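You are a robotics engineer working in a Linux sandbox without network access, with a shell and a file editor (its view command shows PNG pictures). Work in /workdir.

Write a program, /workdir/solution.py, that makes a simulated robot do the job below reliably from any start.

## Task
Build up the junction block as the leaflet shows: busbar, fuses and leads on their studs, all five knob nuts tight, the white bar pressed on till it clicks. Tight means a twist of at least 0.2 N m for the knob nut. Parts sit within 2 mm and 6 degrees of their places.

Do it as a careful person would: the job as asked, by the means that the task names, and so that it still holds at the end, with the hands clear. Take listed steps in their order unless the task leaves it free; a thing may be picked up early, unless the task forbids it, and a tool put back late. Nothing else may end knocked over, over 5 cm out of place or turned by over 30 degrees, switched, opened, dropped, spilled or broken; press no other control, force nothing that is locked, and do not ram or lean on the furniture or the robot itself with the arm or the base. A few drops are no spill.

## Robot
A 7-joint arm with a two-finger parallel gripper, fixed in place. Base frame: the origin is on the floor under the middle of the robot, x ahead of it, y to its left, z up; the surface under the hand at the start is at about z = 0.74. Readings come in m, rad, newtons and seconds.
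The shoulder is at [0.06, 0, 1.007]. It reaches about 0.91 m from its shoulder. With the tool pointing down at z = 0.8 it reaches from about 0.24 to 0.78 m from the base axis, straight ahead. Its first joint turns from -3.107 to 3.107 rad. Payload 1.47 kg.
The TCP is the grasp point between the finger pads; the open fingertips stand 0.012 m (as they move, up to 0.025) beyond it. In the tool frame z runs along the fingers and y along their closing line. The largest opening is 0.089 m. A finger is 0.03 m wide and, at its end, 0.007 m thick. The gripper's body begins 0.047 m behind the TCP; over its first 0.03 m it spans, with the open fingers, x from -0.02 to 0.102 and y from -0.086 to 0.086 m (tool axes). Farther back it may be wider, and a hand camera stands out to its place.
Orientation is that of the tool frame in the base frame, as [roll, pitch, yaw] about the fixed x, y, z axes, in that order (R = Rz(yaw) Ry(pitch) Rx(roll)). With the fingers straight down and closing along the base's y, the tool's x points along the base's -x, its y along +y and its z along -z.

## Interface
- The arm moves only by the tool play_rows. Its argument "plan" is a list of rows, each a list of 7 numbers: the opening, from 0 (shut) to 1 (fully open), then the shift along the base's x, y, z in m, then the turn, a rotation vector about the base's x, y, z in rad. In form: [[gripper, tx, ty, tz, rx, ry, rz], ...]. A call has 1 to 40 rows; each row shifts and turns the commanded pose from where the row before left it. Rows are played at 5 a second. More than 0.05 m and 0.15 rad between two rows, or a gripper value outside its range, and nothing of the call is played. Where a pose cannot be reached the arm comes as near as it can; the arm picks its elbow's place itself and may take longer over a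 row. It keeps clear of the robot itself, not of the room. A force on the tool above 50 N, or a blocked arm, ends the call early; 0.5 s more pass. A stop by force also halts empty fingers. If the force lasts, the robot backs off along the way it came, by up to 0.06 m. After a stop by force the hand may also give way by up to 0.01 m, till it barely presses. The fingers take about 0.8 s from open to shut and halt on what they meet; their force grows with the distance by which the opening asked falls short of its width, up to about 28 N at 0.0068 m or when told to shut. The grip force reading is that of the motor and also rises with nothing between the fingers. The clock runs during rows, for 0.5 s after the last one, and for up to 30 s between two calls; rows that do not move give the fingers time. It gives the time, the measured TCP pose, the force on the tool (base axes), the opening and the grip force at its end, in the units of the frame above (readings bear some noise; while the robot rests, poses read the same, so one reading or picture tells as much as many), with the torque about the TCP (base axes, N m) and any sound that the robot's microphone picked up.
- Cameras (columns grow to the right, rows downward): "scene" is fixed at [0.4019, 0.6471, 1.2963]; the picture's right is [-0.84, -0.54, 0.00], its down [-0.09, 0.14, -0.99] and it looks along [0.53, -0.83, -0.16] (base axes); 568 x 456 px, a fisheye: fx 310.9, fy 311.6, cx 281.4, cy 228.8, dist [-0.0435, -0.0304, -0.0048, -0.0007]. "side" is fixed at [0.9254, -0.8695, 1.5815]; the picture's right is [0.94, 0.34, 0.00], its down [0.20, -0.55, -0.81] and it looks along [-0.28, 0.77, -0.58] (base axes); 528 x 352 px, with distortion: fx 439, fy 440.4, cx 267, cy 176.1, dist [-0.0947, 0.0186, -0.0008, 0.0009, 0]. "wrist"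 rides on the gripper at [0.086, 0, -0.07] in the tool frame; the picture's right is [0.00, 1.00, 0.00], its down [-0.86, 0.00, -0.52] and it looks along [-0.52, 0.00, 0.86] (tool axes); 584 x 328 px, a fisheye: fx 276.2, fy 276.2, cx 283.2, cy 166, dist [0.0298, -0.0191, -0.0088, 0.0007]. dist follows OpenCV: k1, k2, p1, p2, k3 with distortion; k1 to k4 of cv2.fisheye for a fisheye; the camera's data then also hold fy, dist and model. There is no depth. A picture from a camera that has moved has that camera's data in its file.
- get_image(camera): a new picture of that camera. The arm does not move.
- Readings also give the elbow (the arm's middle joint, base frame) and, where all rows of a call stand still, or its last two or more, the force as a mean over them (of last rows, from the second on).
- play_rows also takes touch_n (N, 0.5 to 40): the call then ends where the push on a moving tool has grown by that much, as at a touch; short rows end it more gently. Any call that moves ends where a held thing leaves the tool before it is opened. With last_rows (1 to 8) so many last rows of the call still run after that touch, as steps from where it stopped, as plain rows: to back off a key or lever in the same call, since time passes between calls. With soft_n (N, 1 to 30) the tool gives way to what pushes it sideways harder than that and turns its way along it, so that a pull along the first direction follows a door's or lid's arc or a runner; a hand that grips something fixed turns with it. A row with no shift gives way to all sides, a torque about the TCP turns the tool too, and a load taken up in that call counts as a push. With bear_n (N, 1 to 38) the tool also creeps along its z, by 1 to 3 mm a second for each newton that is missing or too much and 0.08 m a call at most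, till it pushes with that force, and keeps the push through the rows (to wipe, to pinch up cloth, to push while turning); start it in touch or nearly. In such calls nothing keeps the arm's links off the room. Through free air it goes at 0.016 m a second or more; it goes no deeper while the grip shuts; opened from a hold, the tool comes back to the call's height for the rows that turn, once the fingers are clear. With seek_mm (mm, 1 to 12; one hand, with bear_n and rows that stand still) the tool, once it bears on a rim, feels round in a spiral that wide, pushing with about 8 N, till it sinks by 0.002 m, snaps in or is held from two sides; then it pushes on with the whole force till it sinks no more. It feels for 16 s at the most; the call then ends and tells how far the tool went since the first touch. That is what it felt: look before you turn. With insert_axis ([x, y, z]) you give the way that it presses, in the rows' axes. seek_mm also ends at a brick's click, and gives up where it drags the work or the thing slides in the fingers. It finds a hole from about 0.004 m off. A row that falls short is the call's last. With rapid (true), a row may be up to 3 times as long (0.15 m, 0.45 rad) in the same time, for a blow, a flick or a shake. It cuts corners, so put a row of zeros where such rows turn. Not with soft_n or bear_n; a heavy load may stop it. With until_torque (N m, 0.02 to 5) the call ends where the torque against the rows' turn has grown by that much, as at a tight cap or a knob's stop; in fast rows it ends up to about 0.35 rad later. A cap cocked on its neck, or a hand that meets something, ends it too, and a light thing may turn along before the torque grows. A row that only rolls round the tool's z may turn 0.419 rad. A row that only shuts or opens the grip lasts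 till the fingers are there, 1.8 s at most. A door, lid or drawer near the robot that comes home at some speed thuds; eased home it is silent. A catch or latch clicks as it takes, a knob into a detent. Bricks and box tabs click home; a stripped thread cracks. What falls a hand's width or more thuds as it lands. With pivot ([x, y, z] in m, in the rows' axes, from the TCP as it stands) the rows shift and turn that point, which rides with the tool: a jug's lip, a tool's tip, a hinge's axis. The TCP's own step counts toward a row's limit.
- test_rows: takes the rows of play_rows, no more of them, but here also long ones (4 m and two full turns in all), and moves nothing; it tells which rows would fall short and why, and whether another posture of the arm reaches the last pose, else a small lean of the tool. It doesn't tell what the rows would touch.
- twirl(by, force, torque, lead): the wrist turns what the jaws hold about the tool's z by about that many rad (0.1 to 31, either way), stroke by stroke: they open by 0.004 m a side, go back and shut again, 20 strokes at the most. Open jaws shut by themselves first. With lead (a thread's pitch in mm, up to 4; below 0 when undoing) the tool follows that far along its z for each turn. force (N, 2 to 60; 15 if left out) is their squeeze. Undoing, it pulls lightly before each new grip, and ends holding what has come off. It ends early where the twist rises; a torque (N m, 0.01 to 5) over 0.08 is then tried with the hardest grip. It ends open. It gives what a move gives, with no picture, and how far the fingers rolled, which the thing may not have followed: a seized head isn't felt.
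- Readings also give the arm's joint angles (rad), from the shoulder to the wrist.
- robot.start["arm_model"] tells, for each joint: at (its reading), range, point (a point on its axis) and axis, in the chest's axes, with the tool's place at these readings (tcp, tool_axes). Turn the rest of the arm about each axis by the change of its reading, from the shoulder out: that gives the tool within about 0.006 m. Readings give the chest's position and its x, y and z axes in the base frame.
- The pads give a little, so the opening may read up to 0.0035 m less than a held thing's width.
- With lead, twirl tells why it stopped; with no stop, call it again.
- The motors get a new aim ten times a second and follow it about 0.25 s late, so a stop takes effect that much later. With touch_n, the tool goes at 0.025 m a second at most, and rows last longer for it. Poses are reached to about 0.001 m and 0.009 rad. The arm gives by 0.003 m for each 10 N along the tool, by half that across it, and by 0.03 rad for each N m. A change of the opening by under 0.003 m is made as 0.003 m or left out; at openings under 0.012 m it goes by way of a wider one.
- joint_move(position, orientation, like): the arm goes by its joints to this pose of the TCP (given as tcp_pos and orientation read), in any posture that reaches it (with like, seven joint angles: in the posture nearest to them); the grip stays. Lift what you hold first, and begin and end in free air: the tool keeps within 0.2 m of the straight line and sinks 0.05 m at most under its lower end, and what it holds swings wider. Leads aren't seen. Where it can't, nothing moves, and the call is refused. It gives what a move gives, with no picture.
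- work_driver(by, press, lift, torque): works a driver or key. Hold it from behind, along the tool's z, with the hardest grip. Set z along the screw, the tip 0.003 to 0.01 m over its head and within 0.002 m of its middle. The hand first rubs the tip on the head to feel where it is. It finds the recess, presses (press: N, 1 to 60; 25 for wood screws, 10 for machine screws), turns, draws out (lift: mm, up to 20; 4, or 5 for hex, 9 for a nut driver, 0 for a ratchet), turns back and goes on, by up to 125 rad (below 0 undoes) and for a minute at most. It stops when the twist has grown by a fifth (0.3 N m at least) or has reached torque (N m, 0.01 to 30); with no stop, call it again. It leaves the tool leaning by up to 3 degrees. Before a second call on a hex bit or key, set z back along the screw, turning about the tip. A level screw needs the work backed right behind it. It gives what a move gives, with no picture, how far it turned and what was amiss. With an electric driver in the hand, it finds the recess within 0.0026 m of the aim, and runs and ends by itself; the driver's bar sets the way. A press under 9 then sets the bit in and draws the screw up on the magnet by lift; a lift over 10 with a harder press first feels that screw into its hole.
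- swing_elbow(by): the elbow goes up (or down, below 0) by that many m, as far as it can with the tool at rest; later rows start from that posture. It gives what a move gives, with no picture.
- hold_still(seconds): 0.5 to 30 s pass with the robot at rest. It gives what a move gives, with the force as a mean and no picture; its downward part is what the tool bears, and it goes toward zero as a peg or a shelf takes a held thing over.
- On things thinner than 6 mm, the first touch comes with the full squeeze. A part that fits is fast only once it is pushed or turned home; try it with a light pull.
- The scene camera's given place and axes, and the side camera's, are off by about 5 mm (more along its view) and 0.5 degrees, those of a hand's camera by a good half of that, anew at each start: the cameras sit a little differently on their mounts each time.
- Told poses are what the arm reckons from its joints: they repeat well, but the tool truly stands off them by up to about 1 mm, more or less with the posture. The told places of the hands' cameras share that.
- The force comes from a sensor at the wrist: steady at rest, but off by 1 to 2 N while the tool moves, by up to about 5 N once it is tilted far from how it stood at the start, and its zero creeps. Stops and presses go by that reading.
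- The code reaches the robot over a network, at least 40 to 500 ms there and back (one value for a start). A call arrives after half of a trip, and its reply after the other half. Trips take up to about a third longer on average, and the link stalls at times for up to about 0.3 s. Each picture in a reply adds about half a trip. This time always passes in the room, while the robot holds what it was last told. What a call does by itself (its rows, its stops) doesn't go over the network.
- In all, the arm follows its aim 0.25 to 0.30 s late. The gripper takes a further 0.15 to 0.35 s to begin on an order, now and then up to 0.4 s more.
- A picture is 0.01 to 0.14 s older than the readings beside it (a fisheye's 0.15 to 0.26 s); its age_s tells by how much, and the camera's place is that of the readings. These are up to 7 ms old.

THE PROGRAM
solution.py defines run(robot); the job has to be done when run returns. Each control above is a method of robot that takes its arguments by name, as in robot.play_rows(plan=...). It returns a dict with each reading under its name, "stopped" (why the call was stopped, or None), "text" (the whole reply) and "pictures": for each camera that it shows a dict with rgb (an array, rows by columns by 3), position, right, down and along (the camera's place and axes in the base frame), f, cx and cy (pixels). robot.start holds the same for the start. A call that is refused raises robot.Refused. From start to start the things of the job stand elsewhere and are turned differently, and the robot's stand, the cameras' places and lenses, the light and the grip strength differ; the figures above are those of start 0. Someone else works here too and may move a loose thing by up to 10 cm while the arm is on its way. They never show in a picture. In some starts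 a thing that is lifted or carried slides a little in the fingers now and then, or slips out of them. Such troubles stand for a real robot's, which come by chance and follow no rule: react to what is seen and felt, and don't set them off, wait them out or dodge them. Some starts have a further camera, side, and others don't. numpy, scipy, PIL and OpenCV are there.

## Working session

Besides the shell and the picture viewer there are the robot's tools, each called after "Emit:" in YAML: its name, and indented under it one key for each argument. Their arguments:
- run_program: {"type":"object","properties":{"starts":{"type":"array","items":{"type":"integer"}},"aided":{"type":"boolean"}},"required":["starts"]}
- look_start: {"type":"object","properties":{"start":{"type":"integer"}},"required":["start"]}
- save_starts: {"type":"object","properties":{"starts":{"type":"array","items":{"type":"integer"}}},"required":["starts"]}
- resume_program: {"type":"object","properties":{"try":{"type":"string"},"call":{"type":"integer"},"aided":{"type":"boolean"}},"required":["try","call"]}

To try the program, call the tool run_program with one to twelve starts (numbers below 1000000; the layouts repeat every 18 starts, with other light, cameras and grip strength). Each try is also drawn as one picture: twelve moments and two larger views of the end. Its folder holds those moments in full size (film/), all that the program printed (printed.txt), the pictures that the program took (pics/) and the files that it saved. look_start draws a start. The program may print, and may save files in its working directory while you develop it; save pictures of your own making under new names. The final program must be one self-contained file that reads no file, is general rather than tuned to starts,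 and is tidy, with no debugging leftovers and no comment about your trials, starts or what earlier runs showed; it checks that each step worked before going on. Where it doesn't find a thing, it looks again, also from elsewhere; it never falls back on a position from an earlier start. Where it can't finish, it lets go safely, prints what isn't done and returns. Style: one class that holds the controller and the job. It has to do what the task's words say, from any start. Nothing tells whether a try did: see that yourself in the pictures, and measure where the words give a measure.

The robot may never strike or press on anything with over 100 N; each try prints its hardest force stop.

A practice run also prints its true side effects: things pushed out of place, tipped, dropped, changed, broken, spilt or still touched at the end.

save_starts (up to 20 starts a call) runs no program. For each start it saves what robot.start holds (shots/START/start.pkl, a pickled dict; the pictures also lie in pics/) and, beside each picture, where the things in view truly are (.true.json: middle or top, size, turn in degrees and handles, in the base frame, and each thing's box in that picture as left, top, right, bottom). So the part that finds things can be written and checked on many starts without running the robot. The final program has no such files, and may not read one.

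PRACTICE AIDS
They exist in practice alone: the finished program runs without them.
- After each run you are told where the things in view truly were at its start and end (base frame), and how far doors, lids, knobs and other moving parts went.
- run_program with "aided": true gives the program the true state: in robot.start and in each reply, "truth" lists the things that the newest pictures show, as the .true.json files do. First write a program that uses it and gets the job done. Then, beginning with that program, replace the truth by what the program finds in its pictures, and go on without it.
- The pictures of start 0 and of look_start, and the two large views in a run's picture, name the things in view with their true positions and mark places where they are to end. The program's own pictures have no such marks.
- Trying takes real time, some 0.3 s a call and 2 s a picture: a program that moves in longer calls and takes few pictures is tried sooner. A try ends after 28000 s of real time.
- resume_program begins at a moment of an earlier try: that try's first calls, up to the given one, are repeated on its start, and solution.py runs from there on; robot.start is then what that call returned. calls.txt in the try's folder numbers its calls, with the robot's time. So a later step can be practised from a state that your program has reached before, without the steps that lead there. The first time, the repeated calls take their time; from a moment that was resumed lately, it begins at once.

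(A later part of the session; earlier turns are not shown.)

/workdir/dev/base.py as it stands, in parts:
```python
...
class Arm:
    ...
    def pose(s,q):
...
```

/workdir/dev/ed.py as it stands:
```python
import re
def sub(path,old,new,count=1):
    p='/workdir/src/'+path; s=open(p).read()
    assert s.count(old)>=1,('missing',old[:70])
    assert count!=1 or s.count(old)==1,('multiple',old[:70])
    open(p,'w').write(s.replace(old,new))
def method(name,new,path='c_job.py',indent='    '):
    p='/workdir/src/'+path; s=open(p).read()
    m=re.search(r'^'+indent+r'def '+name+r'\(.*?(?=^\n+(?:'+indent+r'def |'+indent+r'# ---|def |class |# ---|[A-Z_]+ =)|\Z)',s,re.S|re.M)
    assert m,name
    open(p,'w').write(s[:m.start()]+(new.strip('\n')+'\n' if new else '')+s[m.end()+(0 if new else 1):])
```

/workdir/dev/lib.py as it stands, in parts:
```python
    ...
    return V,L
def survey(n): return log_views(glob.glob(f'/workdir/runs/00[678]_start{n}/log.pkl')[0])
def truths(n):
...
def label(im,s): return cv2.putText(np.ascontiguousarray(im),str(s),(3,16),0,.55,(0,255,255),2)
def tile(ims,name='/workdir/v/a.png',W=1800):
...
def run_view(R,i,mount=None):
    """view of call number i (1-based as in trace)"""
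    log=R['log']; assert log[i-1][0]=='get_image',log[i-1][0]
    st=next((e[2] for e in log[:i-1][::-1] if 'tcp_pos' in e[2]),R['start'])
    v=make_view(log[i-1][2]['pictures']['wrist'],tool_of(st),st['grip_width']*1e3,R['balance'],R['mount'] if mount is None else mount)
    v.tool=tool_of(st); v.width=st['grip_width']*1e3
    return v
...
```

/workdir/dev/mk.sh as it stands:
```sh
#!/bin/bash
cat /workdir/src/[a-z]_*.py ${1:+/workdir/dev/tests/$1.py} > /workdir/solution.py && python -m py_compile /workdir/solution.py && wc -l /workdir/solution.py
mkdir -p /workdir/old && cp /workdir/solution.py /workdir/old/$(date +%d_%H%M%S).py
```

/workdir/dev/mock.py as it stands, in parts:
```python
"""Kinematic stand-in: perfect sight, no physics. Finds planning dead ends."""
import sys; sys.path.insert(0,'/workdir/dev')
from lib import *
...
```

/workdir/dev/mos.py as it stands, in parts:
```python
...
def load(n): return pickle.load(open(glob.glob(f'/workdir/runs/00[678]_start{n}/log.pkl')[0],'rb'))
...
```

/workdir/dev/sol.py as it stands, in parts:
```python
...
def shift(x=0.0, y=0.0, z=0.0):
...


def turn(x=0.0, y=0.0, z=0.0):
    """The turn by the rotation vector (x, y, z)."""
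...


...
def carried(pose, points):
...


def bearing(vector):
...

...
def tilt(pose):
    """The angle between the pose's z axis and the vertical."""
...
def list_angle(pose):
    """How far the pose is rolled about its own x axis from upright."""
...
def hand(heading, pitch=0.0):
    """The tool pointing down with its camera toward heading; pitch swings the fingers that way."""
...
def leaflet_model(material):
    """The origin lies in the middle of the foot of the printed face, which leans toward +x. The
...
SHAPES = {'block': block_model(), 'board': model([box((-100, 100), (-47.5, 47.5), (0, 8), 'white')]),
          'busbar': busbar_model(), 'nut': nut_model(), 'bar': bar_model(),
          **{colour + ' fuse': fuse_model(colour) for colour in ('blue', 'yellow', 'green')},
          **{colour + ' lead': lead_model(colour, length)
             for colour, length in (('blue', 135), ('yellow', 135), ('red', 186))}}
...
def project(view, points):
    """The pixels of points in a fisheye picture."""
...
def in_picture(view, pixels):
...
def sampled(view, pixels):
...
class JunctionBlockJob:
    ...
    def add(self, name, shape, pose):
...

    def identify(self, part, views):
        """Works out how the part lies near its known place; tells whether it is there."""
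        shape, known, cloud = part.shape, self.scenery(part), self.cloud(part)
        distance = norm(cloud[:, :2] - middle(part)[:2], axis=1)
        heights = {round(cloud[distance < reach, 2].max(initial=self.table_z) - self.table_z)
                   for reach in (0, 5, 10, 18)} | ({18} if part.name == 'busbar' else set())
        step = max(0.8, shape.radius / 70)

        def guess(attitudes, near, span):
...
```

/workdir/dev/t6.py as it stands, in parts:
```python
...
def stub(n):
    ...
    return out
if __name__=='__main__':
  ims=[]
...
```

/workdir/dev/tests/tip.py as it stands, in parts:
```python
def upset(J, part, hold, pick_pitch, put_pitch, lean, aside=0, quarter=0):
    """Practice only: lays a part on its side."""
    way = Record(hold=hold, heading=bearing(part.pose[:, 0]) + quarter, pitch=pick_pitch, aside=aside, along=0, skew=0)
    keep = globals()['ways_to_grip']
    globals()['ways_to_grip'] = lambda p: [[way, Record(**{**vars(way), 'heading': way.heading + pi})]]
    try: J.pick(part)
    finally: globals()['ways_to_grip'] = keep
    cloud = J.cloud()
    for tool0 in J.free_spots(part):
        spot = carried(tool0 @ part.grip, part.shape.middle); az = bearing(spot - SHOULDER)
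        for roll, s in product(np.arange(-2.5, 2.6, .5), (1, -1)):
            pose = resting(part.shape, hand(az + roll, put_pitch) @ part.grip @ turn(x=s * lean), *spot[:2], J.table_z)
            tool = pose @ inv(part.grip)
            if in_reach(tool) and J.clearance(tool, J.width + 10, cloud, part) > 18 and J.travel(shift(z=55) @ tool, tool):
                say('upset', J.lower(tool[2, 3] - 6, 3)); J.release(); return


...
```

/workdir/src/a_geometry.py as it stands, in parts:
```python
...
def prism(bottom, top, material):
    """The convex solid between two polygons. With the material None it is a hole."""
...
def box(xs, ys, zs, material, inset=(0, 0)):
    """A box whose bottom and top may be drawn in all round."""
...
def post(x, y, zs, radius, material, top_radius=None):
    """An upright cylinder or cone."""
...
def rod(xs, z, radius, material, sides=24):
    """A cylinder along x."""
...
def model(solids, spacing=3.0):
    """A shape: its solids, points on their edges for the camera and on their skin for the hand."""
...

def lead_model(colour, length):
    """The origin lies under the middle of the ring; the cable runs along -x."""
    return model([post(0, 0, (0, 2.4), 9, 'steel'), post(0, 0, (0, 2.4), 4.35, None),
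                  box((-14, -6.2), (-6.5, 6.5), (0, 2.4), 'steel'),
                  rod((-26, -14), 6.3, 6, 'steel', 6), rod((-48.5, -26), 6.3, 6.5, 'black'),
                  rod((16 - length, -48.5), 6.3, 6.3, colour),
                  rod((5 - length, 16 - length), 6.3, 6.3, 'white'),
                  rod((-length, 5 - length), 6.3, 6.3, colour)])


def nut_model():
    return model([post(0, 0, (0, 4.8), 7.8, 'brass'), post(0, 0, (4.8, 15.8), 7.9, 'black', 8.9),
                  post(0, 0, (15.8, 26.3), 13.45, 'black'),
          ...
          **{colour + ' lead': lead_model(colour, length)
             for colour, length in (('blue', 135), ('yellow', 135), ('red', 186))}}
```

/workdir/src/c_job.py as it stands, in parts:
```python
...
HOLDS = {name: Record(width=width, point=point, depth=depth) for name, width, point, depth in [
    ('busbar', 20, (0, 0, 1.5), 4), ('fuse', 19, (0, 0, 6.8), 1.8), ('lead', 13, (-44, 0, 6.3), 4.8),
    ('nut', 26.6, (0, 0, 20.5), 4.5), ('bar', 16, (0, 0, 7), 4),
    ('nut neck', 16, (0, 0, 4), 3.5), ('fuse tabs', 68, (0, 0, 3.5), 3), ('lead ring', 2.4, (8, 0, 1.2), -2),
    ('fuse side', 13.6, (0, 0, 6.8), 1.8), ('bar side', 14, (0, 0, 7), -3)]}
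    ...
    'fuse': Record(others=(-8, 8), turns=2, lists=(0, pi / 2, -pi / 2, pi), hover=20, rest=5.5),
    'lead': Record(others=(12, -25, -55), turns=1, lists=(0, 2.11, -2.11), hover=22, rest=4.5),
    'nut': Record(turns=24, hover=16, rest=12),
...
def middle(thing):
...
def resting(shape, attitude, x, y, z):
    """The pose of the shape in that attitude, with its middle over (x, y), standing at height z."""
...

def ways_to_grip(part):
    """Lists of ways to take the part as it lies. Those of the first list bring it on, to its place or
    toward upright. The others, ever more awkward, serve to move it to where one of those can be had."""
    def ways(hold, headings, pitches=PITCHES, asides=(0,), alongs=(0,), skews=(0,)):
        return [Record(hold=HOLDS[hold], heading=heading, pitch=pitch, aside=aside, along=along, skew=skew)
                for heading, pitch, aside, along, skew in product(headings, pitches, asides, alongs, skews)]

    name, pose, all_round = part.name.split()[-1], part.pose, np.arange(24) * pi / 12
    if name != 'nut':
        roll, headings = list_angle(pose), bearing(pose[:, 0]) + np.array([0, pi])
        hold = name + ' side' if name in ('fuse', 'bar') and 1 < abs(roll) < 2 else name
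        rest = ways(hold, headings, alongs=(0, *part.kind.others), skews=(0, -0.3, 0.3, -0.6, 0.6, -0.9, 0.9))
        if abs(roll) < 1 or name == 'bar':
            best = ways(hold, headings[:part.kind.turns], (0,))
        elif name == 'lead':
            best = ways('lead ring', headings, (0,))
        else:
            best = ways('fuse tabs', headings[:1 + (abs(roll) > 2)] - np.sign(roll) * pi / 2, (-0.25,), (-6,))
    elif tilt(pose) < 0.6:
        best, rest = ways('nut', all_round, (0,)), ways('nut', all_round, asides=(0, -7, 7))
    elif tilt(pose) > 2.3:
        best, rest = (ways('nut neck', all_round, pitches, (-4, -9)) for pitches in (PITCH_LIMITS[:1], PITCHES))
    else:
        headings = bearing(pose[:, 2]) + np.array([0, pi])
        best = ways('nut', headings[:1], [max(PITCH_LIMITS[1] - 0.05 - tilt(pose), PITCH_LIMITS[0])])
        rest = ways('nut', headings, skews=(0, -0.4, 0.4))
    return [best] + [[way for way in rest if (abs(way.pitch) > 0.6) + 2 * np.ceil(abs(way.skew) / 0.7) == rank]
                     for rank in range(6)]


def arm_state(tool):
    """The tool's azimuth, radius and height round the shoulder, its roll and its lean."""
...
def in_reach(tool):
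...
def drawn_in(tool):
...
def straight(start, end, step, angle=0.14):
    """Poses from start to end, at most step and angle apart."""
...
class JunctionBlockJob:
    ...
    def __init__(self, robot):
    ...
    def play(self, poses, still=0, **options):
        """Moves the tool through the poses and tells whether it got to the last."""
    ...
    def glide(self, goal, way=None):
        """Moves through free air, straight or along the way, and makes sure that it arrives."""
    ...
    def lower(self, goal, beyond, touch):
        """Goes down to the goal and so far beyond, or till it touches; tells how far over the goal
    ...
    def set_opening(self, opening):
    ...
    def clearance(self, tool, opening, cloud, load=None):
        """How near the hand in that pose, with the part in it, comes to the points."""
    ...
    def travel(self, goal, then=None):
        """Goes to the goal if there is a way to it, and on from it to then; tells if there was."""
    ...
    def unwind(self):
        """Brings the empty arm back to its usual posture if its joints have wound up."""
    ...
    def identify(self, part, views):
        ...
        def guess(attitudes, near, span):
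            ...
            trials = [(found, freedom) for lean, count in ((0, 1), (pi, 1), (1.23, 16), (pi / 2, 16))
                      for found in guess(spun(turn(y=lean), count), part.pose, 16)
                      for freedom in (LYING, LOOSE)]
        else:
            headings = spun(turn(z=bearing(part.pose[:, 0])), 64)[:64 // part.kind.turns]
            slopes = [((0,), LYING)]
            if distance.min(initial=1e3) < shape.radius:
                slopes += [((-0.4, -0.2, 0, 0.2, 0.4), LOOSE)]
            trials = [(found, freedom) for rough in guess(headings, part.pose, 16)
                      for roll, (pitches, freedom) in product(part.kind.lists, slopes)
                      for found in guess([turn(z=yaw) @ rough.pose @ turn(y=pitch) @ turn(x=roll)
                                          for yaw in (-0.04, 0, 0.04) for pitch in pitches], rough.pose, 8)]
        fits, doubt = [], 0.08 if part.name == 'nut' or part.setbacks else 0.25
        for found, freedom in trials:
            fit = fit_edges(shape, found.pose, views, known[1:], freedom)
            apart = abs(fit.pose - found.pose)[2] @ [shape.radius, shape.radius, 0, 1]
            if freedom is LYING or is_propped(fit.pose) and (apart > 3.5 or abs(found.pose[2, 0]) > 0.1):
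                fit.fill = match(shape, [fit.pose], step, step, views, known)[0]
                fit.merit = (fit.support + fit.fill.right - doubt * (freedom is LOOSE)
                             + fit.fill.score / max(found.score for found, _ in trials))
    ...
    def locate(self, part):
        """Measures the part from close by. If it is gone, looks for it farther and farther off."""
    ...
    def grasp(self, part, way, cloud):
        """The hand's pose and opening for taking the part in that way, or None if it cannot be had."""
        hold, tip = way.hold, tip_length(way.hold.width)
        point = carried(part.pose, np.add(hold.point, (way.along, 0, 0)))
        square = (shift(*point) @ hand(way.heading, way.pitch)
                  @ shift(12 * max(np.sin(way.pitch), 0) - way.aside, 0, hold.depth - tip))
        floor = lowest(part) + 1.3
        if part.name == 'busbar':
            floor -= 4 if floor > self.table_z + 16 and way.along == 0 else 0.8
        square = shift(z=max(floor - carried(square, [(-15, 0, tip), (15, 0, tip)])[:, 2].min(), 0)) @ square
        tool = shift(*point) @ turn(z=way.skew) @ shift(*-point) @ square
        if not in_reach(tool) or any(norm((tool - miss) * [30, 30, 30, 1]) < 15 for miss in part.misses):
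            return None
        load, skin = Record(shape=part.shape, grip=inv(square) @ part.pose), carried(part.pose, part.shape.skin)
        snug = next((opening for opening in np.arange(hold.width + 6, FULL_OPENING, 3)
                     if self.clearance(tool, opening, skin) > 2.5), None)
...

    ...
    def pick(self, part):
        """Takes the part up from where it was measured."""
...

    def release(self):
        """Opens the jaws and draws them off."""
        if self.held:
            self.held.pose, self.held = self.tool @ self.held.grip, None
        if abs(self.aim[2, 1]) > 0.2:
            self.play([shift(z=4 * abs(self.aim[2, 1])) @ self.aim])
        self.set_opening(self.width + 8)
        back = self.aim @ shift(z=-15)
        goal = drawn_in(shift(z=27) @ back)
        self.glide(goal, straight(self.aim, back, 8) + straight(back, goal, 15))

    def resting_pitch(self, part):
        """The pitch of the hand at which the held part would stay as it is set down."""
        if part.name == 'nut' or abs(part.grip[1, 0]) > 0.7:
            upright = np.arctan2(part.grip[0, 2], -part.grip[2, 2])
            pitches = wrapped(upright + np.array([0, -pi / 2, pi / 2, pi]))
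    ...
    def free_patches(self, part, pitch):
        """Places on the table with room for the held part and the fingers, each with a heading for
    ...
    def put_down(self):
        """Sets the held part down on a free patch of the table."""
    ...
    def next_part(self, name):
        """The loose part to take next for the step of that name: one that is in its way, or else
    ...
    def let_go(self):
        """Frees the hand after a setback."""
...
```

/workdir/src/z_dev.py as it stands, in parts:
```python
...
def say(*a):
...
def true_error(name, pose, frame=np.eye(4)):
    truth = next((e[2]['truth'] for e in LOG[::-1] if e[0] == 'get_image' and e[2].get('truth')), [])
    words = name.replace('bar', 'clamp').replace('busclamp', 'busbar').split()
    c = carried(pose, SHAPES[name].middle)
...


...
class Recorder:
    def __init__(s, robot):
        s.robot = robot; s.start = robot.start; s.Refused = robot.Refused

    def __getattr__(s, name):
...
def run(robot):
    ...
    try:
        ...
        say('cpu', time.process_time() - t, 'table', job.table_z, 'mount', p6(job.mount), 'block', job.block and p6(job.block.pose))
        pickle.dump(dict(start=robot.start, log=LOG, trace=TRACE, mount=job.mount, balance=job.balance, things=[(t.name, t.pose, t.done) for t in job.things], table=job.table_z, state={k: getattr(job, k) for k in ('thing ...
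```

View /workdir/v/a.png

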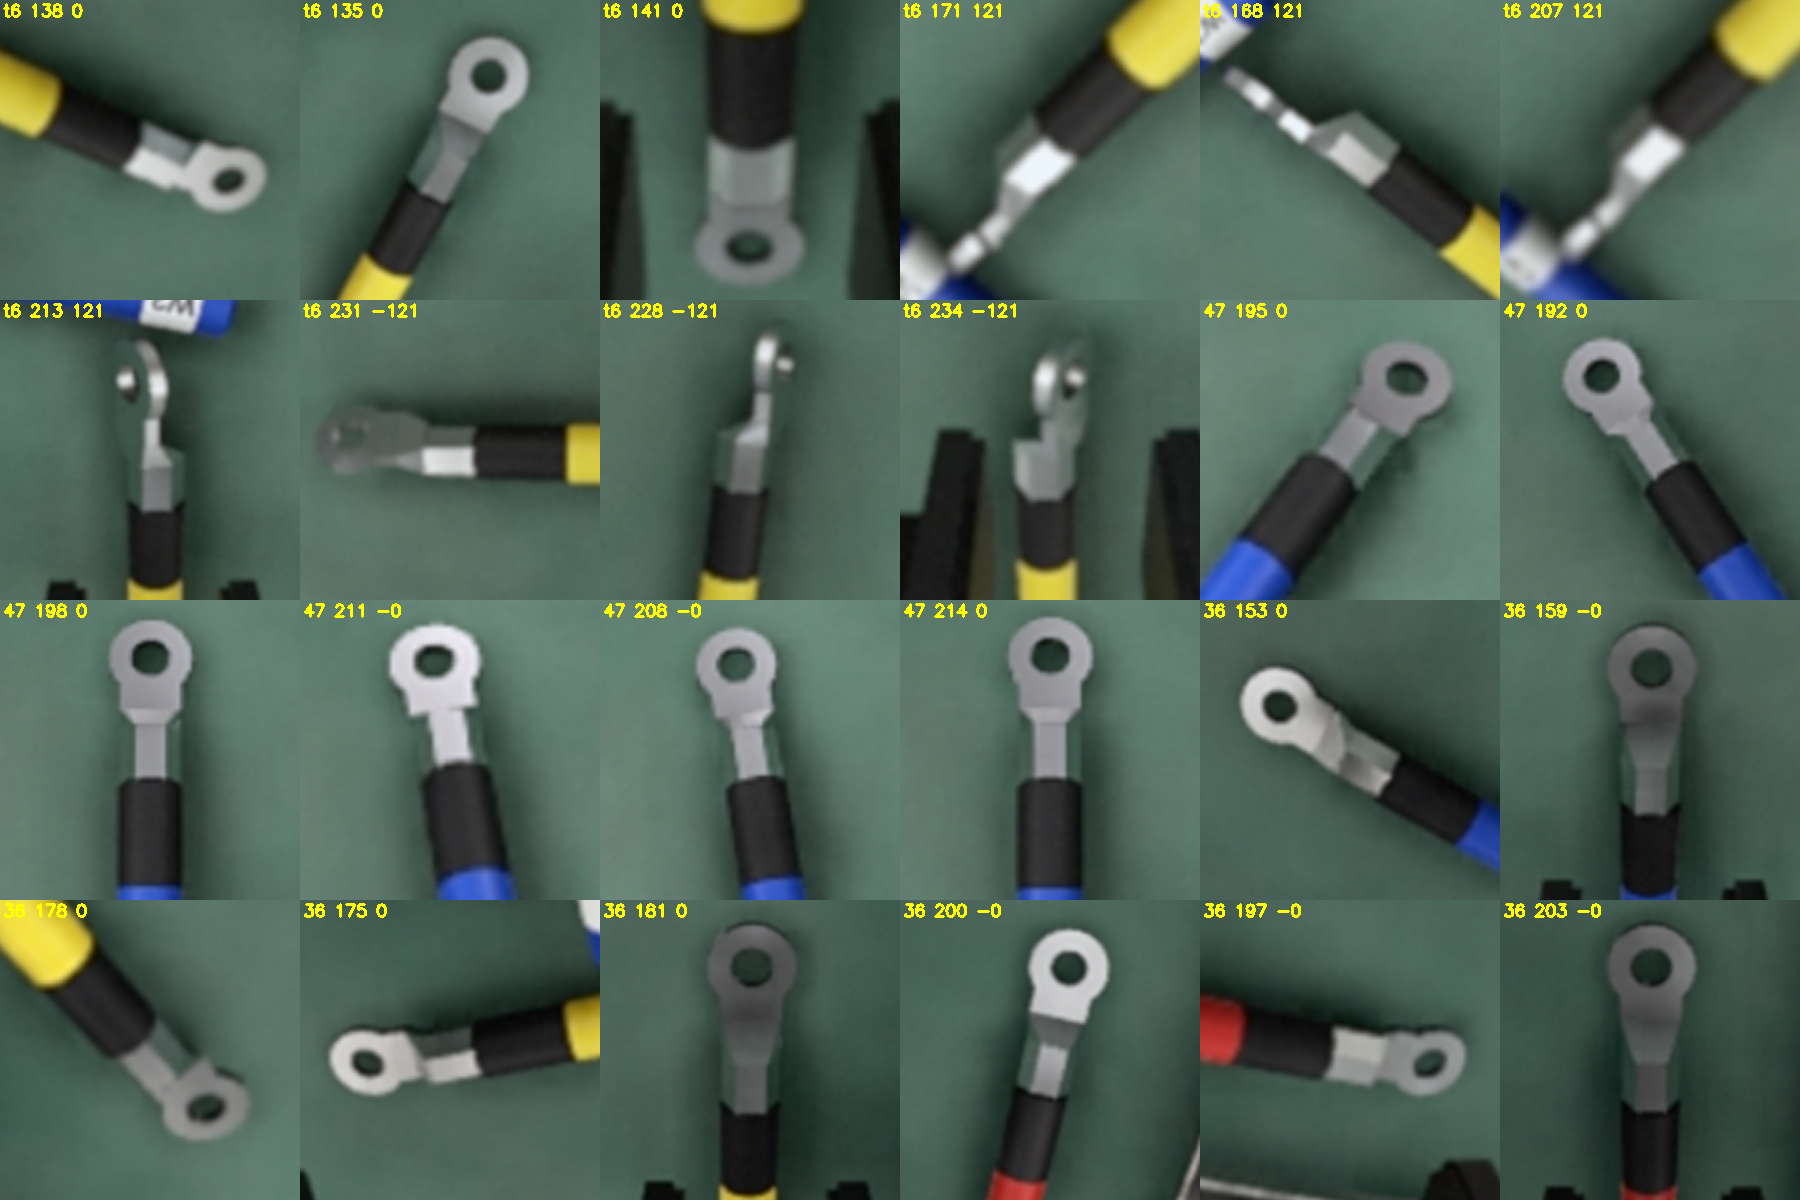

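```bash
cd /workdir && cat > dev/bench.py <<'EOF'
"""identify() on recorded views, against the truth."""
from lib import *
from t6 import stub
def cases(runs,want):
    for p in runs:
        R=pickle.load(open(p+'/log.pkl','rb')); L=R['log']; S=R['state']
        for t in R['trace']:
            if t[1]!='identify' or want not in t[2]: continue
            idx=[i for i in range(t[0],max(t[0]-9,0),-1) if L[i-1][0]=='get_image'][:2]
            truth=L[idx[0]-1][2].get('truth') or []
            words=t[2].replace('bar','clamp').replace('busclamp','busbar').split()
            c=carried(t[3],SHAPES[t[2]].middle)
            cand=[x for x in truth if all(w in x['name'] for w in words) and 'board' not in x['name']]
            if not cand: continue
            J=stub(0); J.table=S['table']; J.table_z=S['table_z']; J.things=[x for x in S['things'] if x.name in('block','leaflet','board','clutter')]; J.block=S['block']
            part=J.add(t[2],SHAPES[t[2]],shift(2,-2)@t[3])
            yield p[-7:]+f' #{t[0]}',J,part,[run_view(R,i) for i in idx],min(cand,key=lambda x:norm(1e3*np.array(x['centre'])-c))
if __name__=='__main__':
    got={}
    sol.trace=lambda tag,name,best,fits,J: got.update(best=best,fits=fits)
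    E=[]
    for name,J,part,views,tr in cases(sorted(sum([glob.glob('/workdir/runs/'+a) for a in sys.argv[2:]],[])),sys.argv[1]):
        ok=J.identify(part,views); b=got['best']
        if b is None: print(name,'none'); continue
        e=(1e3*np.array(tr['centre'])-carried(b.pose,part.shape.middle))@turn(z=bearing(b.pose[:,0]))[:3,:3]
        other=[f.merit for f in got['fits'] if norm((f.pose-b.pose)[2,:3])>.6]
        E.append([*e,b.merit-max(other,default=0),b.support])
        if abs(e).max()>1.6 or E[-1][3]<.12 or not ok or abs(np.degrees(tilt(b.pose))-tr['tilt'])>10 or tr['tilt']>10 and 'lead' in part.name: print(name,part.name,ok,'err',e.round(1),'tilt %.0f/%d margin %.2f sup %.2f'%(np.degrees(tilt(b.pose)),tr['tilt'],E[-1][3],b.support))
    E=np.array(E); print(len(E),'mean',E.mean(0),'sd',E.std(0),'min margin',E[:,3].min().round(2))
EOF
cd dev; python bench.py lead '018_start6' '019*'
```

```text
_start6 #171 yellow lead True err [-0.3 -0.2 -0.6] tilt 121/120 margin 0.24 sup 0.54
_start6 #207 yellow lead True err [-0.1 -0.2 -0.6] tilt 121/120 margin 0.32 sup 0.57
_start6 #231 yellow lead True err [ 3.1 -0.6 -0.6] tilt 121/120 margin 0.12 sup 0.51
start36 #156 blue lead True err [-0.9 -0.1 -0.4] tilt 0/0 margin 0.12 sup 0.52
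start37 #158 red lead True err [ 2.4  0.5 -0.6] tilt 0/0 margin 0.09 sup 0.50
start38 #135 yellow lead True err [-2.   0.8  0.1] tilt 0/0 margin 0.18 sup 0.52
start43 #154 yellow lead True err [-0.6 -0.5 -0.7] tilt 0/0 margin 0.11 sup 0.57
start43 #177 red lead True err [-1.4 -0.3 -0.7] tilt 0/0 margin 0.11 sup 0.48
start43 #196 red lead True err [ 2.3 -0.2 -0.7] tilt 0/0 margin 0.03 sup 0.38
start46 #176 red lead True err [ 3.4 -0.1  0.1] tilt 0/0 margin 0.06 sup 0.46
35 mean [-0.33 -0.03 -0.46  0.19  0.52] sd [1.29 0.47 0.36 0.07 0.05] min margin 0.03
```

```bash
cd /workdir/dev && cat > /tmp/d.py <<'EOF'
import sys; sys.path.insert(0,'/workdir/dev')
from bench import *
sol.trace=lambda *a:None
C=[]
for name,J,part,views,tr in cases(sorted(glob.glob('/workdir/runs/019*')+glob.glob('/workdir/runs/018_start6')),'lead'):
    p=shift(-2,2)@part.pose; e=1e3*np.array(tr['centre'])-carried(p,part.shape.middle)
    ex=e@p[:3,0]
    if abs(ex)>1.7: p=p@shift(ex)
    C.append((part.name,p,views))
pickle.dump(C,open('/tmp/leads.pkl','wb'))
# mean rectified pictures of the top surface
ims=[]
for col in ('blue','yellow','red'):
  for z in (2.4,12.0):
    acc=0;n=0
    for nm,p,views in C:
        if not nm.startswith(col) or tilt(p)>.3: continue
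        for v in views:
            x,y=np.meshgrid(np.arange(-195,15,.125),np.arange(-10,10,.125))
            px=project(v,carried(p,np.dstack([x,y,0*x+z])))
            if in_picture(v,px).mean()>.9: acc=acc+sampled(v,px).clip(0)**2.2;n+=1
    im=(255*((acc/n)**(1/2.2)/255).clip(0,1)**.8).astype(np.uint8)[:,:,::-1].copy()
    for k in range(-190,15,10): cv2.line(im,(int((k+195)*8),0),(int((k+195)*8),12),(0,255,255),1); cv2.putText(im,str(k),(int((k+195)*8)+2,24),0,.4,(0,255,255),1)
    ims.append(im)
    if z>5:
        prof=(acc/n)[72:88].mean(0); g=norm(np.gradient(prof,axis=0),axis=1); xs=np.arange(-195,15,.125)
        pk=[i for i in range(8,len(g)-8) if g[i]==g[i-8:i+9].max() and g[i]>.04*g.max()]
        print(col,n,xs[pk])
tile(ims)
EOF
python /tmp/d.py
```

```text
blue 17 [-135.38 -129.62 -128.25 -124.   -122.5  -120.62 -119.    -52.38  -29.75  -19.5   -14.38  -10.25   -2.75    0.25    2.      5.5     9.  ]
yellow 16 [-135.5  -128.25 -123.62 -122.12 -120.5  -118.88  -51.88  -29.25  -18.5   -15.25  -13.38   -5.62   -1.25    2.12    6.88]
red 20 [-186.38 -180.5  -178.88 -175.38 -172.25 -170.    -51.75  -29.38  -18.25  -14.12  -10.62   -7.25   -5.38   -2.75   -0.25    2.38    4.38    8.62]
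```

View /workdir/v/a.png

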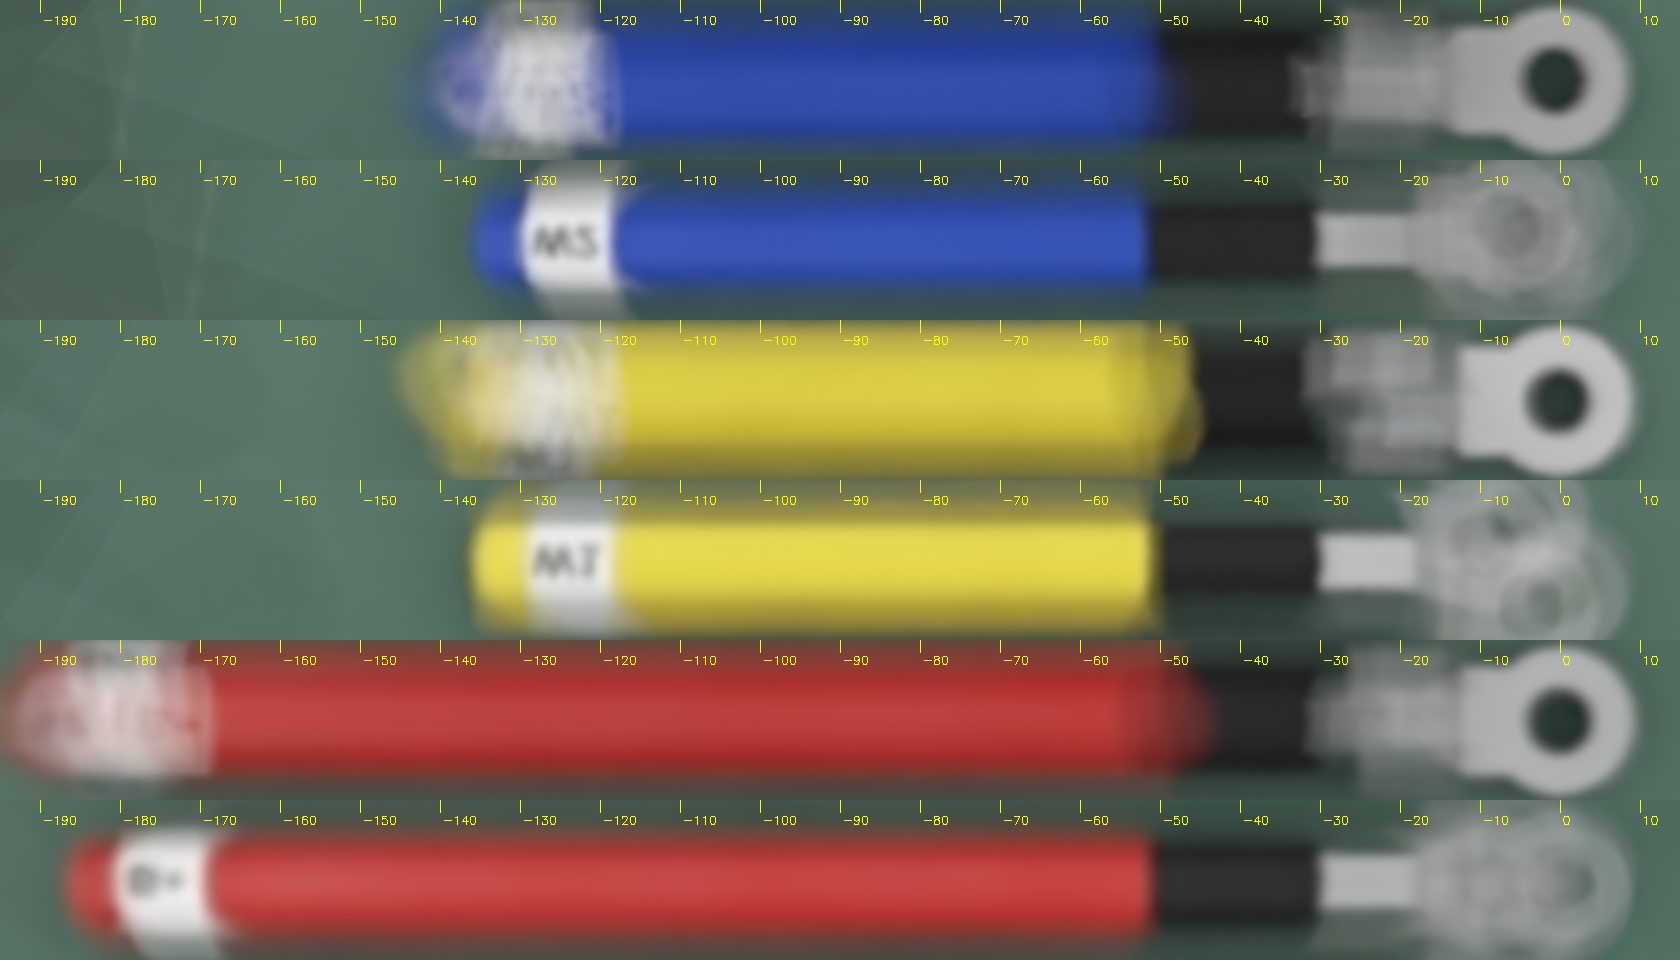

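```bash
cd /workdir/dev && cat > /tmp/e.py <<'EOF'
import sys; sys.path.insert(0,'/workdir/dev')
from ed import *
method('lead_model','''
def lead_model(colour, length):
    """The origin lies under the middle of the ring; the cable runs along -x."""
    wedge = [[(x, -half, low), (x, half, low), (x, half, high), (x, -half, high)]
             for x, half, low, high in ((-12.5, 6.5, 0, 2.4), (-18, 3.2, 0.8, 11.8))]
    return model([post(0, 0, (0, 2.4), 9, 'steel'), post(0, 0, (0, 2.4), 4.35, None),
                  box((-12.5, -6.2), (-6.5, 6.5), (0, 2.4), 'steel'), prism(*wedge, 'steel'),
                  rod((-29.5, -18), 6.3, 6.3, 'steel', 6), rod((-51.7, -29.5), 6.3, 6.5, 'black'),
                  rod((16.5 - length, -51.7), 6.3, 6.3, colour),
                  rod((5.7 - length, 16.5 - length), 6.3, 6.3, 'white'),
                  rod((-length, 5.7 - length), 6.3, 6.3, colour)])
''',path='a_geometry.py',indent='')
sub('a_geometry.py',"(('blue', 135), ('yellow', 135), ('red', 186))","(('blue', 135.3), ('yellow', 135.3), ('red', 186.3))")
EOF
python /tmp/e.py; python bench.py lead '018_start6' '019*'; cat > /tmp/d.py <<'EOF'
import sys; sys.path.insert(0,'/workdir/dev')
from bench import *
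sol.trace=lambda *a:None
ims=[]
for want,planes,hx,hy in (('fuse',(4.1,13.6),40,13),('bar',(14,),95,12),('busbar',(3,),75,14),('nut',(27.0,),17,17)):
    C=[(shift(-2,2)@part.pose,views) for name,J,part,views,tr in cases(sorted(glob.glob('/workdir/runs/019*')),want) if part.name.split()[-1]==want and tr['tilt']<3]
    for z in planes:
        acc=0;n=0
        x,y=np.meshgrid(np.arange(-hx,hx,.125),np.arange(-hy,hy,.125))
        for p,views in C:
            for v in views:
                px=project(v,carried(p,np.dstack([x,y,0*x+z])))
                if in_picture(v,px).mean()>.9 and tilt(p)<.1: acc=acc+sampled(v,px).clip(0)**2.2;n+=1
        im=(255*((acc/n)**(1/2.2)/255).clip(0,1)**.8).astype(np.uint8)[:,:,::-1].copy()
        m=SHAPES[want if want!='fuse' else 'blue fuse'].marks; m=m[abs(m[:,2]-z)<.8]
        for a in m: cv2.circle(im,(int((a[0]+hx)*8),int((a[1]+hy)*8)),1,(255,0,255),-1)
        ims.append(label(im,f'{want} {z} {n}'))
tile(ims)
EOF
python /tmp/d.py
```

```text
_start6 #171 yellow lead True err [ 0.1 -0.2 -0.6] tilt 121/120 margin 0.37 sup 0.66
_start6 #207 yellow lead True err [ 0.5 -0.2 -0.6] tilt 121/120 margin 0.35 sup 0.68
_start6 #231 yellow lead True err [-0.  -0.6 -0.6] tilt 121/120 margin 0.19 sup 0.67
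start38 #135 yellow lead True err [-1.8  0.6  0.1] tilt 0/0 margin 0.16 sup 0.63
35 mean [-0.39 -0.03 -0.46  0.23  0.64] sd [0.71 0.45 0.36 0.05 0.05] min margin 0.16
```

View /workdir/v/a.png

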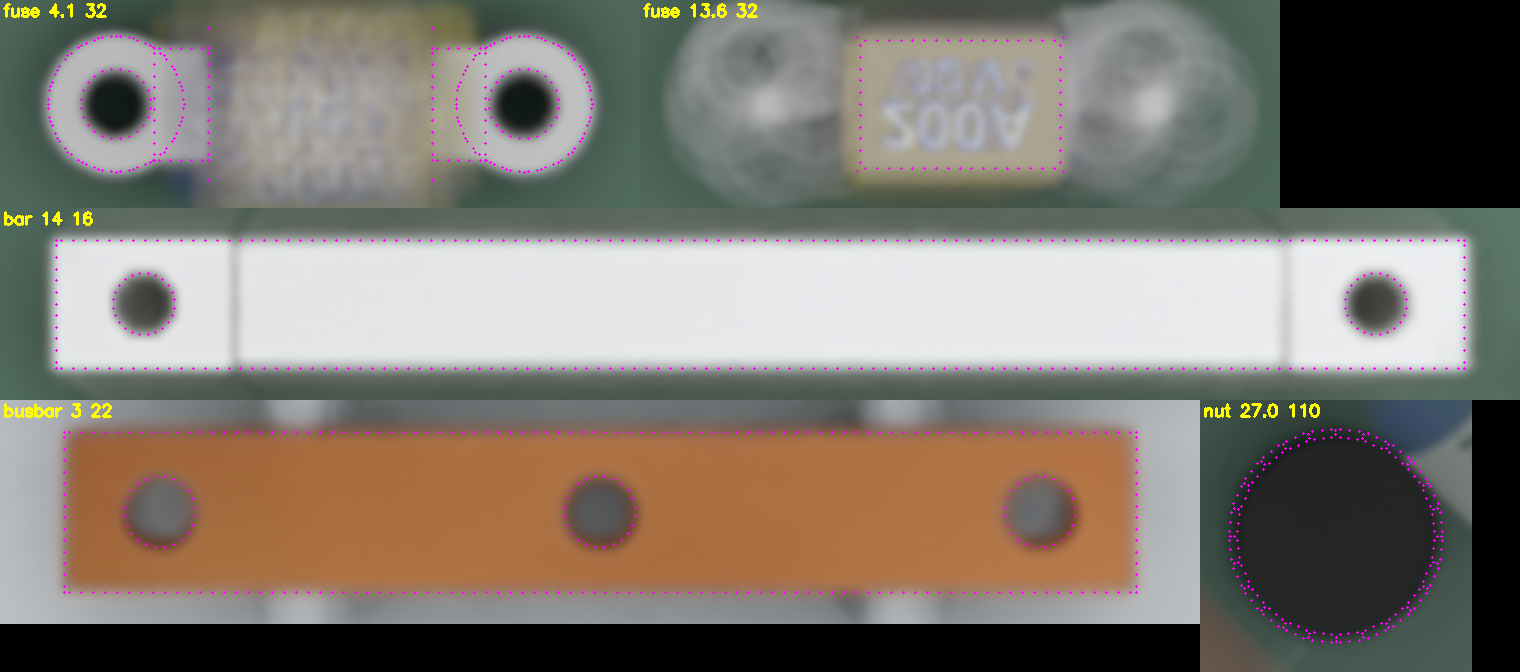

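```bash
cd /workdir && cat > /tmp/e.py <<'EOF'
import sys; sys.path.insert(0,'/workdir/dev')
from ed import *
f='c_job.py'
sub(f,"""        load, skin = Record(shape=part.shape, grip=inv(square) @ part.pose), carried(part.pose, part.shape.skin)
""","""        # The jaws square the part up as they close.
        listing = list_angle(part.pose) if hold is HOLDS['lead ring'] else 0
        squared = (part.pose @ shift(*hold.point) @ turn(x=np.sign(listing) * pi / 2 - listing)
                   @ shift(*np.negative(hold.point)))
        load, skin = Record(shape=part.shape, grip=inv(square) @ squared), carried(part.pose, part.shape.skin)
""")
EOF
python /tmp/e.py; sed -n 225,240p runs/018_start6/calls.txt | cut -c1-110; cat > dev/tests/right.py <<'EOF'


def restore(J, run):
    S = pickle.load(open(f'/workdir/runs/{run}/log.pkl', 'rb'))['state']
    J.table, J.mount, J.balance, J.table_z = S['table'], S['mount'], S['balance'], S['table_z']
    for t in S['things']:
        a = J.add(t.name, leaflet_model('any') if t.name == 'leaflet' else SHAPES.get(t.name, t.shape), t.pose); a.done = t.done
        if t.name == 'block': J.block = a
    J.opening = J.width


def upset(J, part, hold, lean):
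    """Practice only: lays a part on its side."""
    way = Record(hold=hold, heading=bearing(part.pose[:, 0]), pitch=0, aside=0, along=0, skew=0)
    keep = globals()['ways_to_grip']
    globals()['ways_to_grip'] = lambda p: [[way, Record(**{**vars(way), 'heading': way.heading + pi})]]
    try: J.pick(part)
    finally: globals()['ways_to_grip'] = keep
    cloud = J.cloud()
    for x, y, heading in J.free_patches(part, 0):
        for s in (1, -1):
            pose = resting(part.shape, hand(heading) @ part.grip @ turn(x=s * lean), x, y, J.table_z)
            tool = pose @ inv(part.grip)
            if in_reach(tool) and arm_state(tool)[5] > -0.6 and J.clearance(tool, J.width + 10, cloud, part) > 18 and J.travel(shift(z=55) @ tool, tool):
                say('upset', J.lower(tool, 6, 3)); J.release(); return


def script(J):
    J.__init__(J.robot)
    restore(J, '018_start6')
    for name, hold, lean in (('yellow lead', HOLDS['lead'], 1.0), ('bar', Record(width=16, point=(0, 0, 7), depth=-3), 1.2), ('red lead', HOLDS['lead'], 1.0)):
        part = J.next_part(name)
        try:
            for k in range(3):
                J.unwind(); J.locate(part)
                if abs(list_angle(part.pose)) > 1: break
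                upset(J, part, hold, lean)
            for k in range(4):
                if abs(list_angle(part.pose)) < 1: break
                J.pick(part); J.put_down(); J.unwind(); J.locate(part)
        except RuntimeError as e:
            say('ERR', e); J.let_go()
EOF
dev/mk.sh right
```

```text
225 361.9 s play_rows
226 362.6 s test_rows
227 366.4 s play_rows
228 366.5 s get_image
229 366.7 s test_rows
230 370.2 s play_rows
231 370.3 s get_image
232 371.6 s test_rows
233 375.0 s play_rows
234 375.1 s get_image
235 376.1 s play_rows
236 378.5 s play_rows
237 380.1 s play_rows
238 381.5 s play_rows
239 383.4 s play_rows
1546 /workdir/solution.py
```

```bash
cd /workdir && python - <<'EOF'
p='/workdir/src/z_dev.py'; s=open(p).read()
s=s.replace("""        s.robot = robot; s.start = robot.start; s.Refused = robot.Refused
""","""        s.robot = robot; s.start = dict(robot.start); s.Refused = robot.Refused
        if 'tcp_pos' not in s.start: s.start.update({k: v for k, v in robot.hold_still(seconds=0.5).items() if k != 'pictures'})
        if 'wrist' not in (s.start.get('pictures') or {}): s.start['pictures'] = robot.get_image(camera='wrist')['pictures']
""").replace("pickle.dump(dict(start=robot.start,","pickle.dump(dict(start=job.robot.start,")
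open(p,'w').write(s)
EOF
sed -i '/J.__init__(J.robot)/d' dev/tests/right.py; dev/mk.sh right
```

```text
1547 /workdir/solution.py
```

Emit:
resume_program:
  try: "018_start6"
  call: 231
  aided: true

```text
start 6: the program ran to its end; ended at 661 s after 187 calls; force stops 0; side effects: none; picture: runs/021_start6/film.png
truly, at the start (base frame, m): copper busbar middle [0.546, -0.252, 0.759], turned -96.0 degrees; yellow strip fuse middle [0.354, -0.177, 0.747], turned 79.0 degrees; blue strip fuse middle [0.461, -0.51, 0.747], turned 42.0 degrees; red battery lead middle [0.498, 0.44, 0.746], turned 98.0 degrees; yellow battery lead middle [0.406, 0.155, 0.746], turned 154.0 degrees; blue battery lead middle [0.463, 0.335, 0.746], turned 84.0 degrees; knob nut middle [0.629, -0.16, 0.754], turned -132.0 degrees; knob nut middle [0.653, -0.064, 0.754], turned 130.0 degrees; knob nut middle [0.306, -0.362, 0.754], turned -172.0 degrees; knob nut middle [0.653, -0.26, 0.754], turned 81.0 degrees; knob nut middle [0.368, -0.088, 0.754], turned -73.0 degrees; white clamp bar middle [0.654, 0.169, 0.747], turned 85.0 degrees; green strip fuse middle [0.4, -0.28, 0.747], turned -90.0 degrees; nut board middle [0.52, -0.249, 0.749], turned -96.0 degrees
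truly, at the end (base frame, m): copper busbar middle [0.546, -0.252, 0.759], turned -96.0 degrees; yellow strip fuse middle [0.354, -0.177, 0.747], turned 79.0 degrees; blue strip fuse middle [0.461, -0.479, 0.747], turned 38.0 degrees; red battery lead middle [0.446, 0.458, 0.746], turned 125.0 degrees; yellow battery lead middle [0.504, 0.205, 0.746], turned 88.0 degrees; blue battery lead middle [0.464, 0.337, 0.746], turned 86.0 degrees; knob nut middle [0.629, -0.16, 0.754], turned -132.0 degrees; knob nut middle [0.653, -0.064, 0.754], turned 130.0 degrees; knob nut middle [0.306, -0.362, 0.754], turned -172.0 degrees; knob nut middle [0.653, -0.26, 0.754], turned 81.0 degrees; knob nut middle [0.368, -0.088, 0.754], turned -73.0 degrees; white clamp bar middle [0.672, 0.298, 0.747], turned -40.0 degrees
```

```bash
cd /workdir && grep -v "test_rows\|hover\|reference" runs/021_start6/trace.txt | cut -c1-200; grep -c test_rows runs/021_start6/trace.txt
```

```text
#6 t=376 identify yellow lead at [513.4 224.8 746.6] yaw 115 tilt 120.9 list -121 sup 0.52 right 0.85 news 0.77 [(120, 2.45), (0, 2.31), (120, 2.22)] TRUE [ 0.6  0.2 -0.6] tilt 120
#12 t=385 gripped short 0.0 F=[0.  0.4 0.7] Tz=0.01 w=2.7 
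#17 t=396 down short 0.5 F=[-0.4  0.5 -0.2] Tz=0.04 w=2.7 [  0.51 474.03 763.     0.47   0.82   0.42]
#26 t=407 identify yellow lead at [411.9 187.6 746.6] yaw 56 tilt 120.9 list -121 sup 0.38 right 0.78 news 0.64 [(120, 2.27), (0, 2.2), (120, 2.05)] TRUE [0.1 0.4 2.4] tilt 60
#32 t=418 gripped short 0.0 F=[0.2 0.  0.1] Tz=0.00 w=2.7 
#37 t=428 down short 0.2 F=[-0.5  0.3 -0.2] Tz=-0.04 w=2.7 [  0.45 514.42 763.2   -0.39   0.85  -0.35]
#46 t=440 identify yellow lead none [] 
#52 t=447 identify yellow lead at [451.1 271.2 746.6] yaw 3 tilt 120.9 list 121 sup 0.65 right 0.82 news 0.72 [(120, 2.6), (0, 2.45), (120, 2.43)] TRUE [-0.1  0.8 -0.6] tilt 120
#58 t=455 gripped short 0.0 F=[0.1 0.3 0.6] Tz=0.02 w=2.7 
#63 t=464 down short 0.9 F=[0.2 0.1 0.7] Tz=-0.04 w=2.7 [  0.46 574.45 763.5   -0.48  -0.82   0.42]
#72 t=476 identify yellow lead at [505.2 226.2 746.6] yaw -2 tilt 120.9 list 121 sup 0.37 right 0.71 news 0.56 [(120, 2.07), (0, 2.02), (120, 2.01)] TRUE [-0.2  1.8  2.4] tilt 60
#78 t=486 gripped short 0.0 F=[0.4 0.1 0.4] Tz=0.01 w=3.2 
#83 t=495 down short 1.1 F=[0.5 0.1 0.4] Tz=-0.04 w=2.7 [  0.46 574.65 763.3   -0.48  -0.82   0.42]
#92 t=507 identify yellow lead none [] 
#98 t=513 identify yellow lead at [504.7 204.9 746.6] yaw -2 tilt 120.9 list -121 sup 0.66 right 0.84 news 0.76 [(120, 2.61), (0, 2.21), (120, 2.04)] TRUE [-0.7  0.1 -0.6] tilt 120
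#104 t=529 identify bar at [644.9 191.3 748.1] yaw -98 tilt 90.0 list 90 sup 0.33 right 0.72 news 0.46 [(89, 2.1), (0, 1.99), (95, 1.94)] TRUE [ 7.1 48.7 -1.1] tilt 0
#110 t=538 gripped short 0.0 F=[-0.1  0.2 -0.1] Tz=0.01 w=16.0 
#115 t=551 down short 0.9 F=[-0.2  0.   0.1] Tz=-0.04 w=16.0 [  0.51 638.62 768.6   -1.24   0.3   -0.87]
#121 t=561 unwind [0.874, 0.571, -0.435, 2.0, 2.225, 0.522, -0.742] [0.522, -0.136, -0.017, 1.894, -0.003, 1.381, 0.002] F=[0.3 0.  0.2] Tz=0.01 w=24.0
#127 t=568 identify bar at [656.  310.6 747.1] yaw 140 tilt 0.0 list 0 sup 0.54 right 0.85 news 0.72 [(0, 2.42), (89, 2.3)] TRUE [ 16.  -12.6  -0.1] tilt 0
#133 t=576 identify red lead at [497.8 439.6 746.6] yaw -172 tilt 0.0 list -0 sup 0.66 right 0.85 news 0.81 [(0, 2.52), (120, 2.28), (120, 2.28)] TRUE [ 0.2  0.4 -0.6] tilt 0
#139 t=585 gripped short 0.0 F=[ 0.1  0.  -0.2] Tz=0.02 w=12.8 
upset 5.11643387288359
#153 t=606 identify red lead at [458.7 473.  746.6] yaw -145 tilt 0.0 list -0 sup 0.61 right 0.85 news 0.80 [(0, 2.5), (120, 2.26), (120, 2.25)] TRUE [ 0.3  1.  -0.6] tilt 0
#159 t=616 gripped short 0.0 F=[ 0.2  0.2 -0.1] Tz=0.01 w=12.8 
upset 4.9581127470149795
#173 t=638 identify red lead at [458.8 472.5 746.6] yaw -145 tilt 0.0 list -0 sup 0.60 right 0.85 news 0.80 [(0, 2.49), (120, 2.26), (120, 2.26)] TRUE [ 0.2  0.5 -0.6] tilt 0
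#179 t=648 gripped short 0.0 F=[-0.1  0.4 -0. ] Tz=0.01 w=12.8 
upset 4.886165344869482
cpu 36.987640473999996 table 740.1 mount [-1.4 -0.1 0.9 | [ 0.1 -0.2  0.1]] block [595.3 -0.9 740.1 | [ 0.  0. -0.]]
0
```

```bash
cd /workdir && cat > /tmp/e.py <<'EOF'
import sys; sys.path.insert(0,'/workdir/dev')
from ed import *
f='c_job.py'
sub(f,"lists=(0, 2.11, -2.11)","lists=(0, 1.05, -1.05, 2.09, -2.09)")
sub(f,'''def ways_to_grip(part):''','''def rolled(shape, roll):
    """The attitude of the shape, rolled so about its length, with both of its ends on the ground."""
    x, _, z = carried(turn(x=roll), shape.corners).T
    rise = z[x < shape.middle[0]].min() - z[x > shape.middle[0]].min()
    return turn(y=-rise / np.ptp(x)) @ turn(x=roll)


def ways_to_grip(part):''')
sub(f,'''            trials = [(found, freedom) for rough in guess(headings, part.pose, 16)
                      for roll, (pitches, freedom) in product(part.kind.lists, slopes)
                      for found in guess([turn(z=yaw) @ rough.pose @ turn(y=pitch) @ turn(x=roll)
                                          for yaw in (-0.04, 0, 0.04) for pitch in pitches], rough.pose, 8)]''',
'''            span = 16 + 0.6 * shape.radius
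            trials = [(found, freedom) for rough in guess(headings, part.pose, span)
                      for roll, (pitches, freedom) in product(part.kind.lists, slopes)
                      for found in guess([turn(z=yaw) @ rough.pose @ turn(y=pitch) @ rolled(shape, roll)
                                          for yaw in (-0.04, 0, 0.04) for pitch in pitches],
                                         rough.pose, span)]''')
method('release','''
    def release(self):
        """Opens the jaws and draws them off."""
        if self.held:
            self.held.pose, self.held = self.tool @ self.held.grip, None
        outward, lean = -self.aim[:3, 2], abs(self.aim[2, 1])
        if lean > 0.2:
            # The lower finger needs room to open, and would roll the part back if it rose under it.
            self.play([shift(z=5 * lean) @ self.aim])
            outward = outward * (1, 1, 0) / norm(outward[:2])
        self.set_opening(self.width + 8)
        back = shift(*15 * outward) @ self.aim
        goal = drawn_in(shift(z=42 - 15 * outward[2]) @ back)
        self.glide(goal, straight(self.aim, back, 5) + straight(back, goal, 15))
''')
EOF
python /tmp/e.py; sed -i "s/('red lead', HOLDS\['lead'\], 1.0))/)/; s/in range(4):/in range(5):/" dev/tests/right.py; dev/mk.sh right; cd dev; time python bench.py lead '018_start6' '021*' '019_start4*'; python bench.py bar '021*' '019_start4*'
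```

```text
1559 /workdir/solution.py
_start6 #171 yellow lead True err [ 0.1 -0.1 -0.6] tilt 120/120 margin 0.37 sup 0.68
_start6 #207 yellow lead True err [ 0.5 -0.2 -0.6] tilt 120/120 margin 0.29 sup 0.68
_start6 #231 yellow lead True err [-0.  -0.7 -0.6] tilt 120/120 margin 0.15 sup 0.66
_start6 #6 yellow lead True err [-0.1 -0.7 -0.6] tilt 120/120 margin 0.13 sup 0.52
_start6 #26 yellow lead True err [ 0.3  0.2 -0. ] tilt 60/60 margin 0.41 sup 0.62
_start6 #52 yellow lead True err [-0.   0.9 -0.6] tilt 120/120 margin 0.14 sup 0.65
_start6 #72 yellow lead True err [ 0.   0.3 -0. ] tilt 60/60 margin 0.47 sup 0.67
_start6 #98 yellow lead True err [-0.7  0.  -0.6] tilt 120/120 margin 0.38 sup 0.65
32 mean [-0.32 -0.08 -0.49  0.24  0.64] sd [0.56 0.49 0.33 0.08 0.05] min margin 0.13
start41 #45 busbar True err [-0.8 -2.4  9.6] tilt 0/0 margin 2.34 sup 0.43
_start6 #104 bar True err [ 0.3  0.2 -0.1] tilt 0/0 margin 0.07 sup 0.54
12 mean [-0.12  0.01  0.62  1.16  0.67] sd [0.43 0.9  2.75 1.08 0.1 ] min margin 0.07
real	1m40.357s
user	1m38.979s
sys	0m2.108s
```

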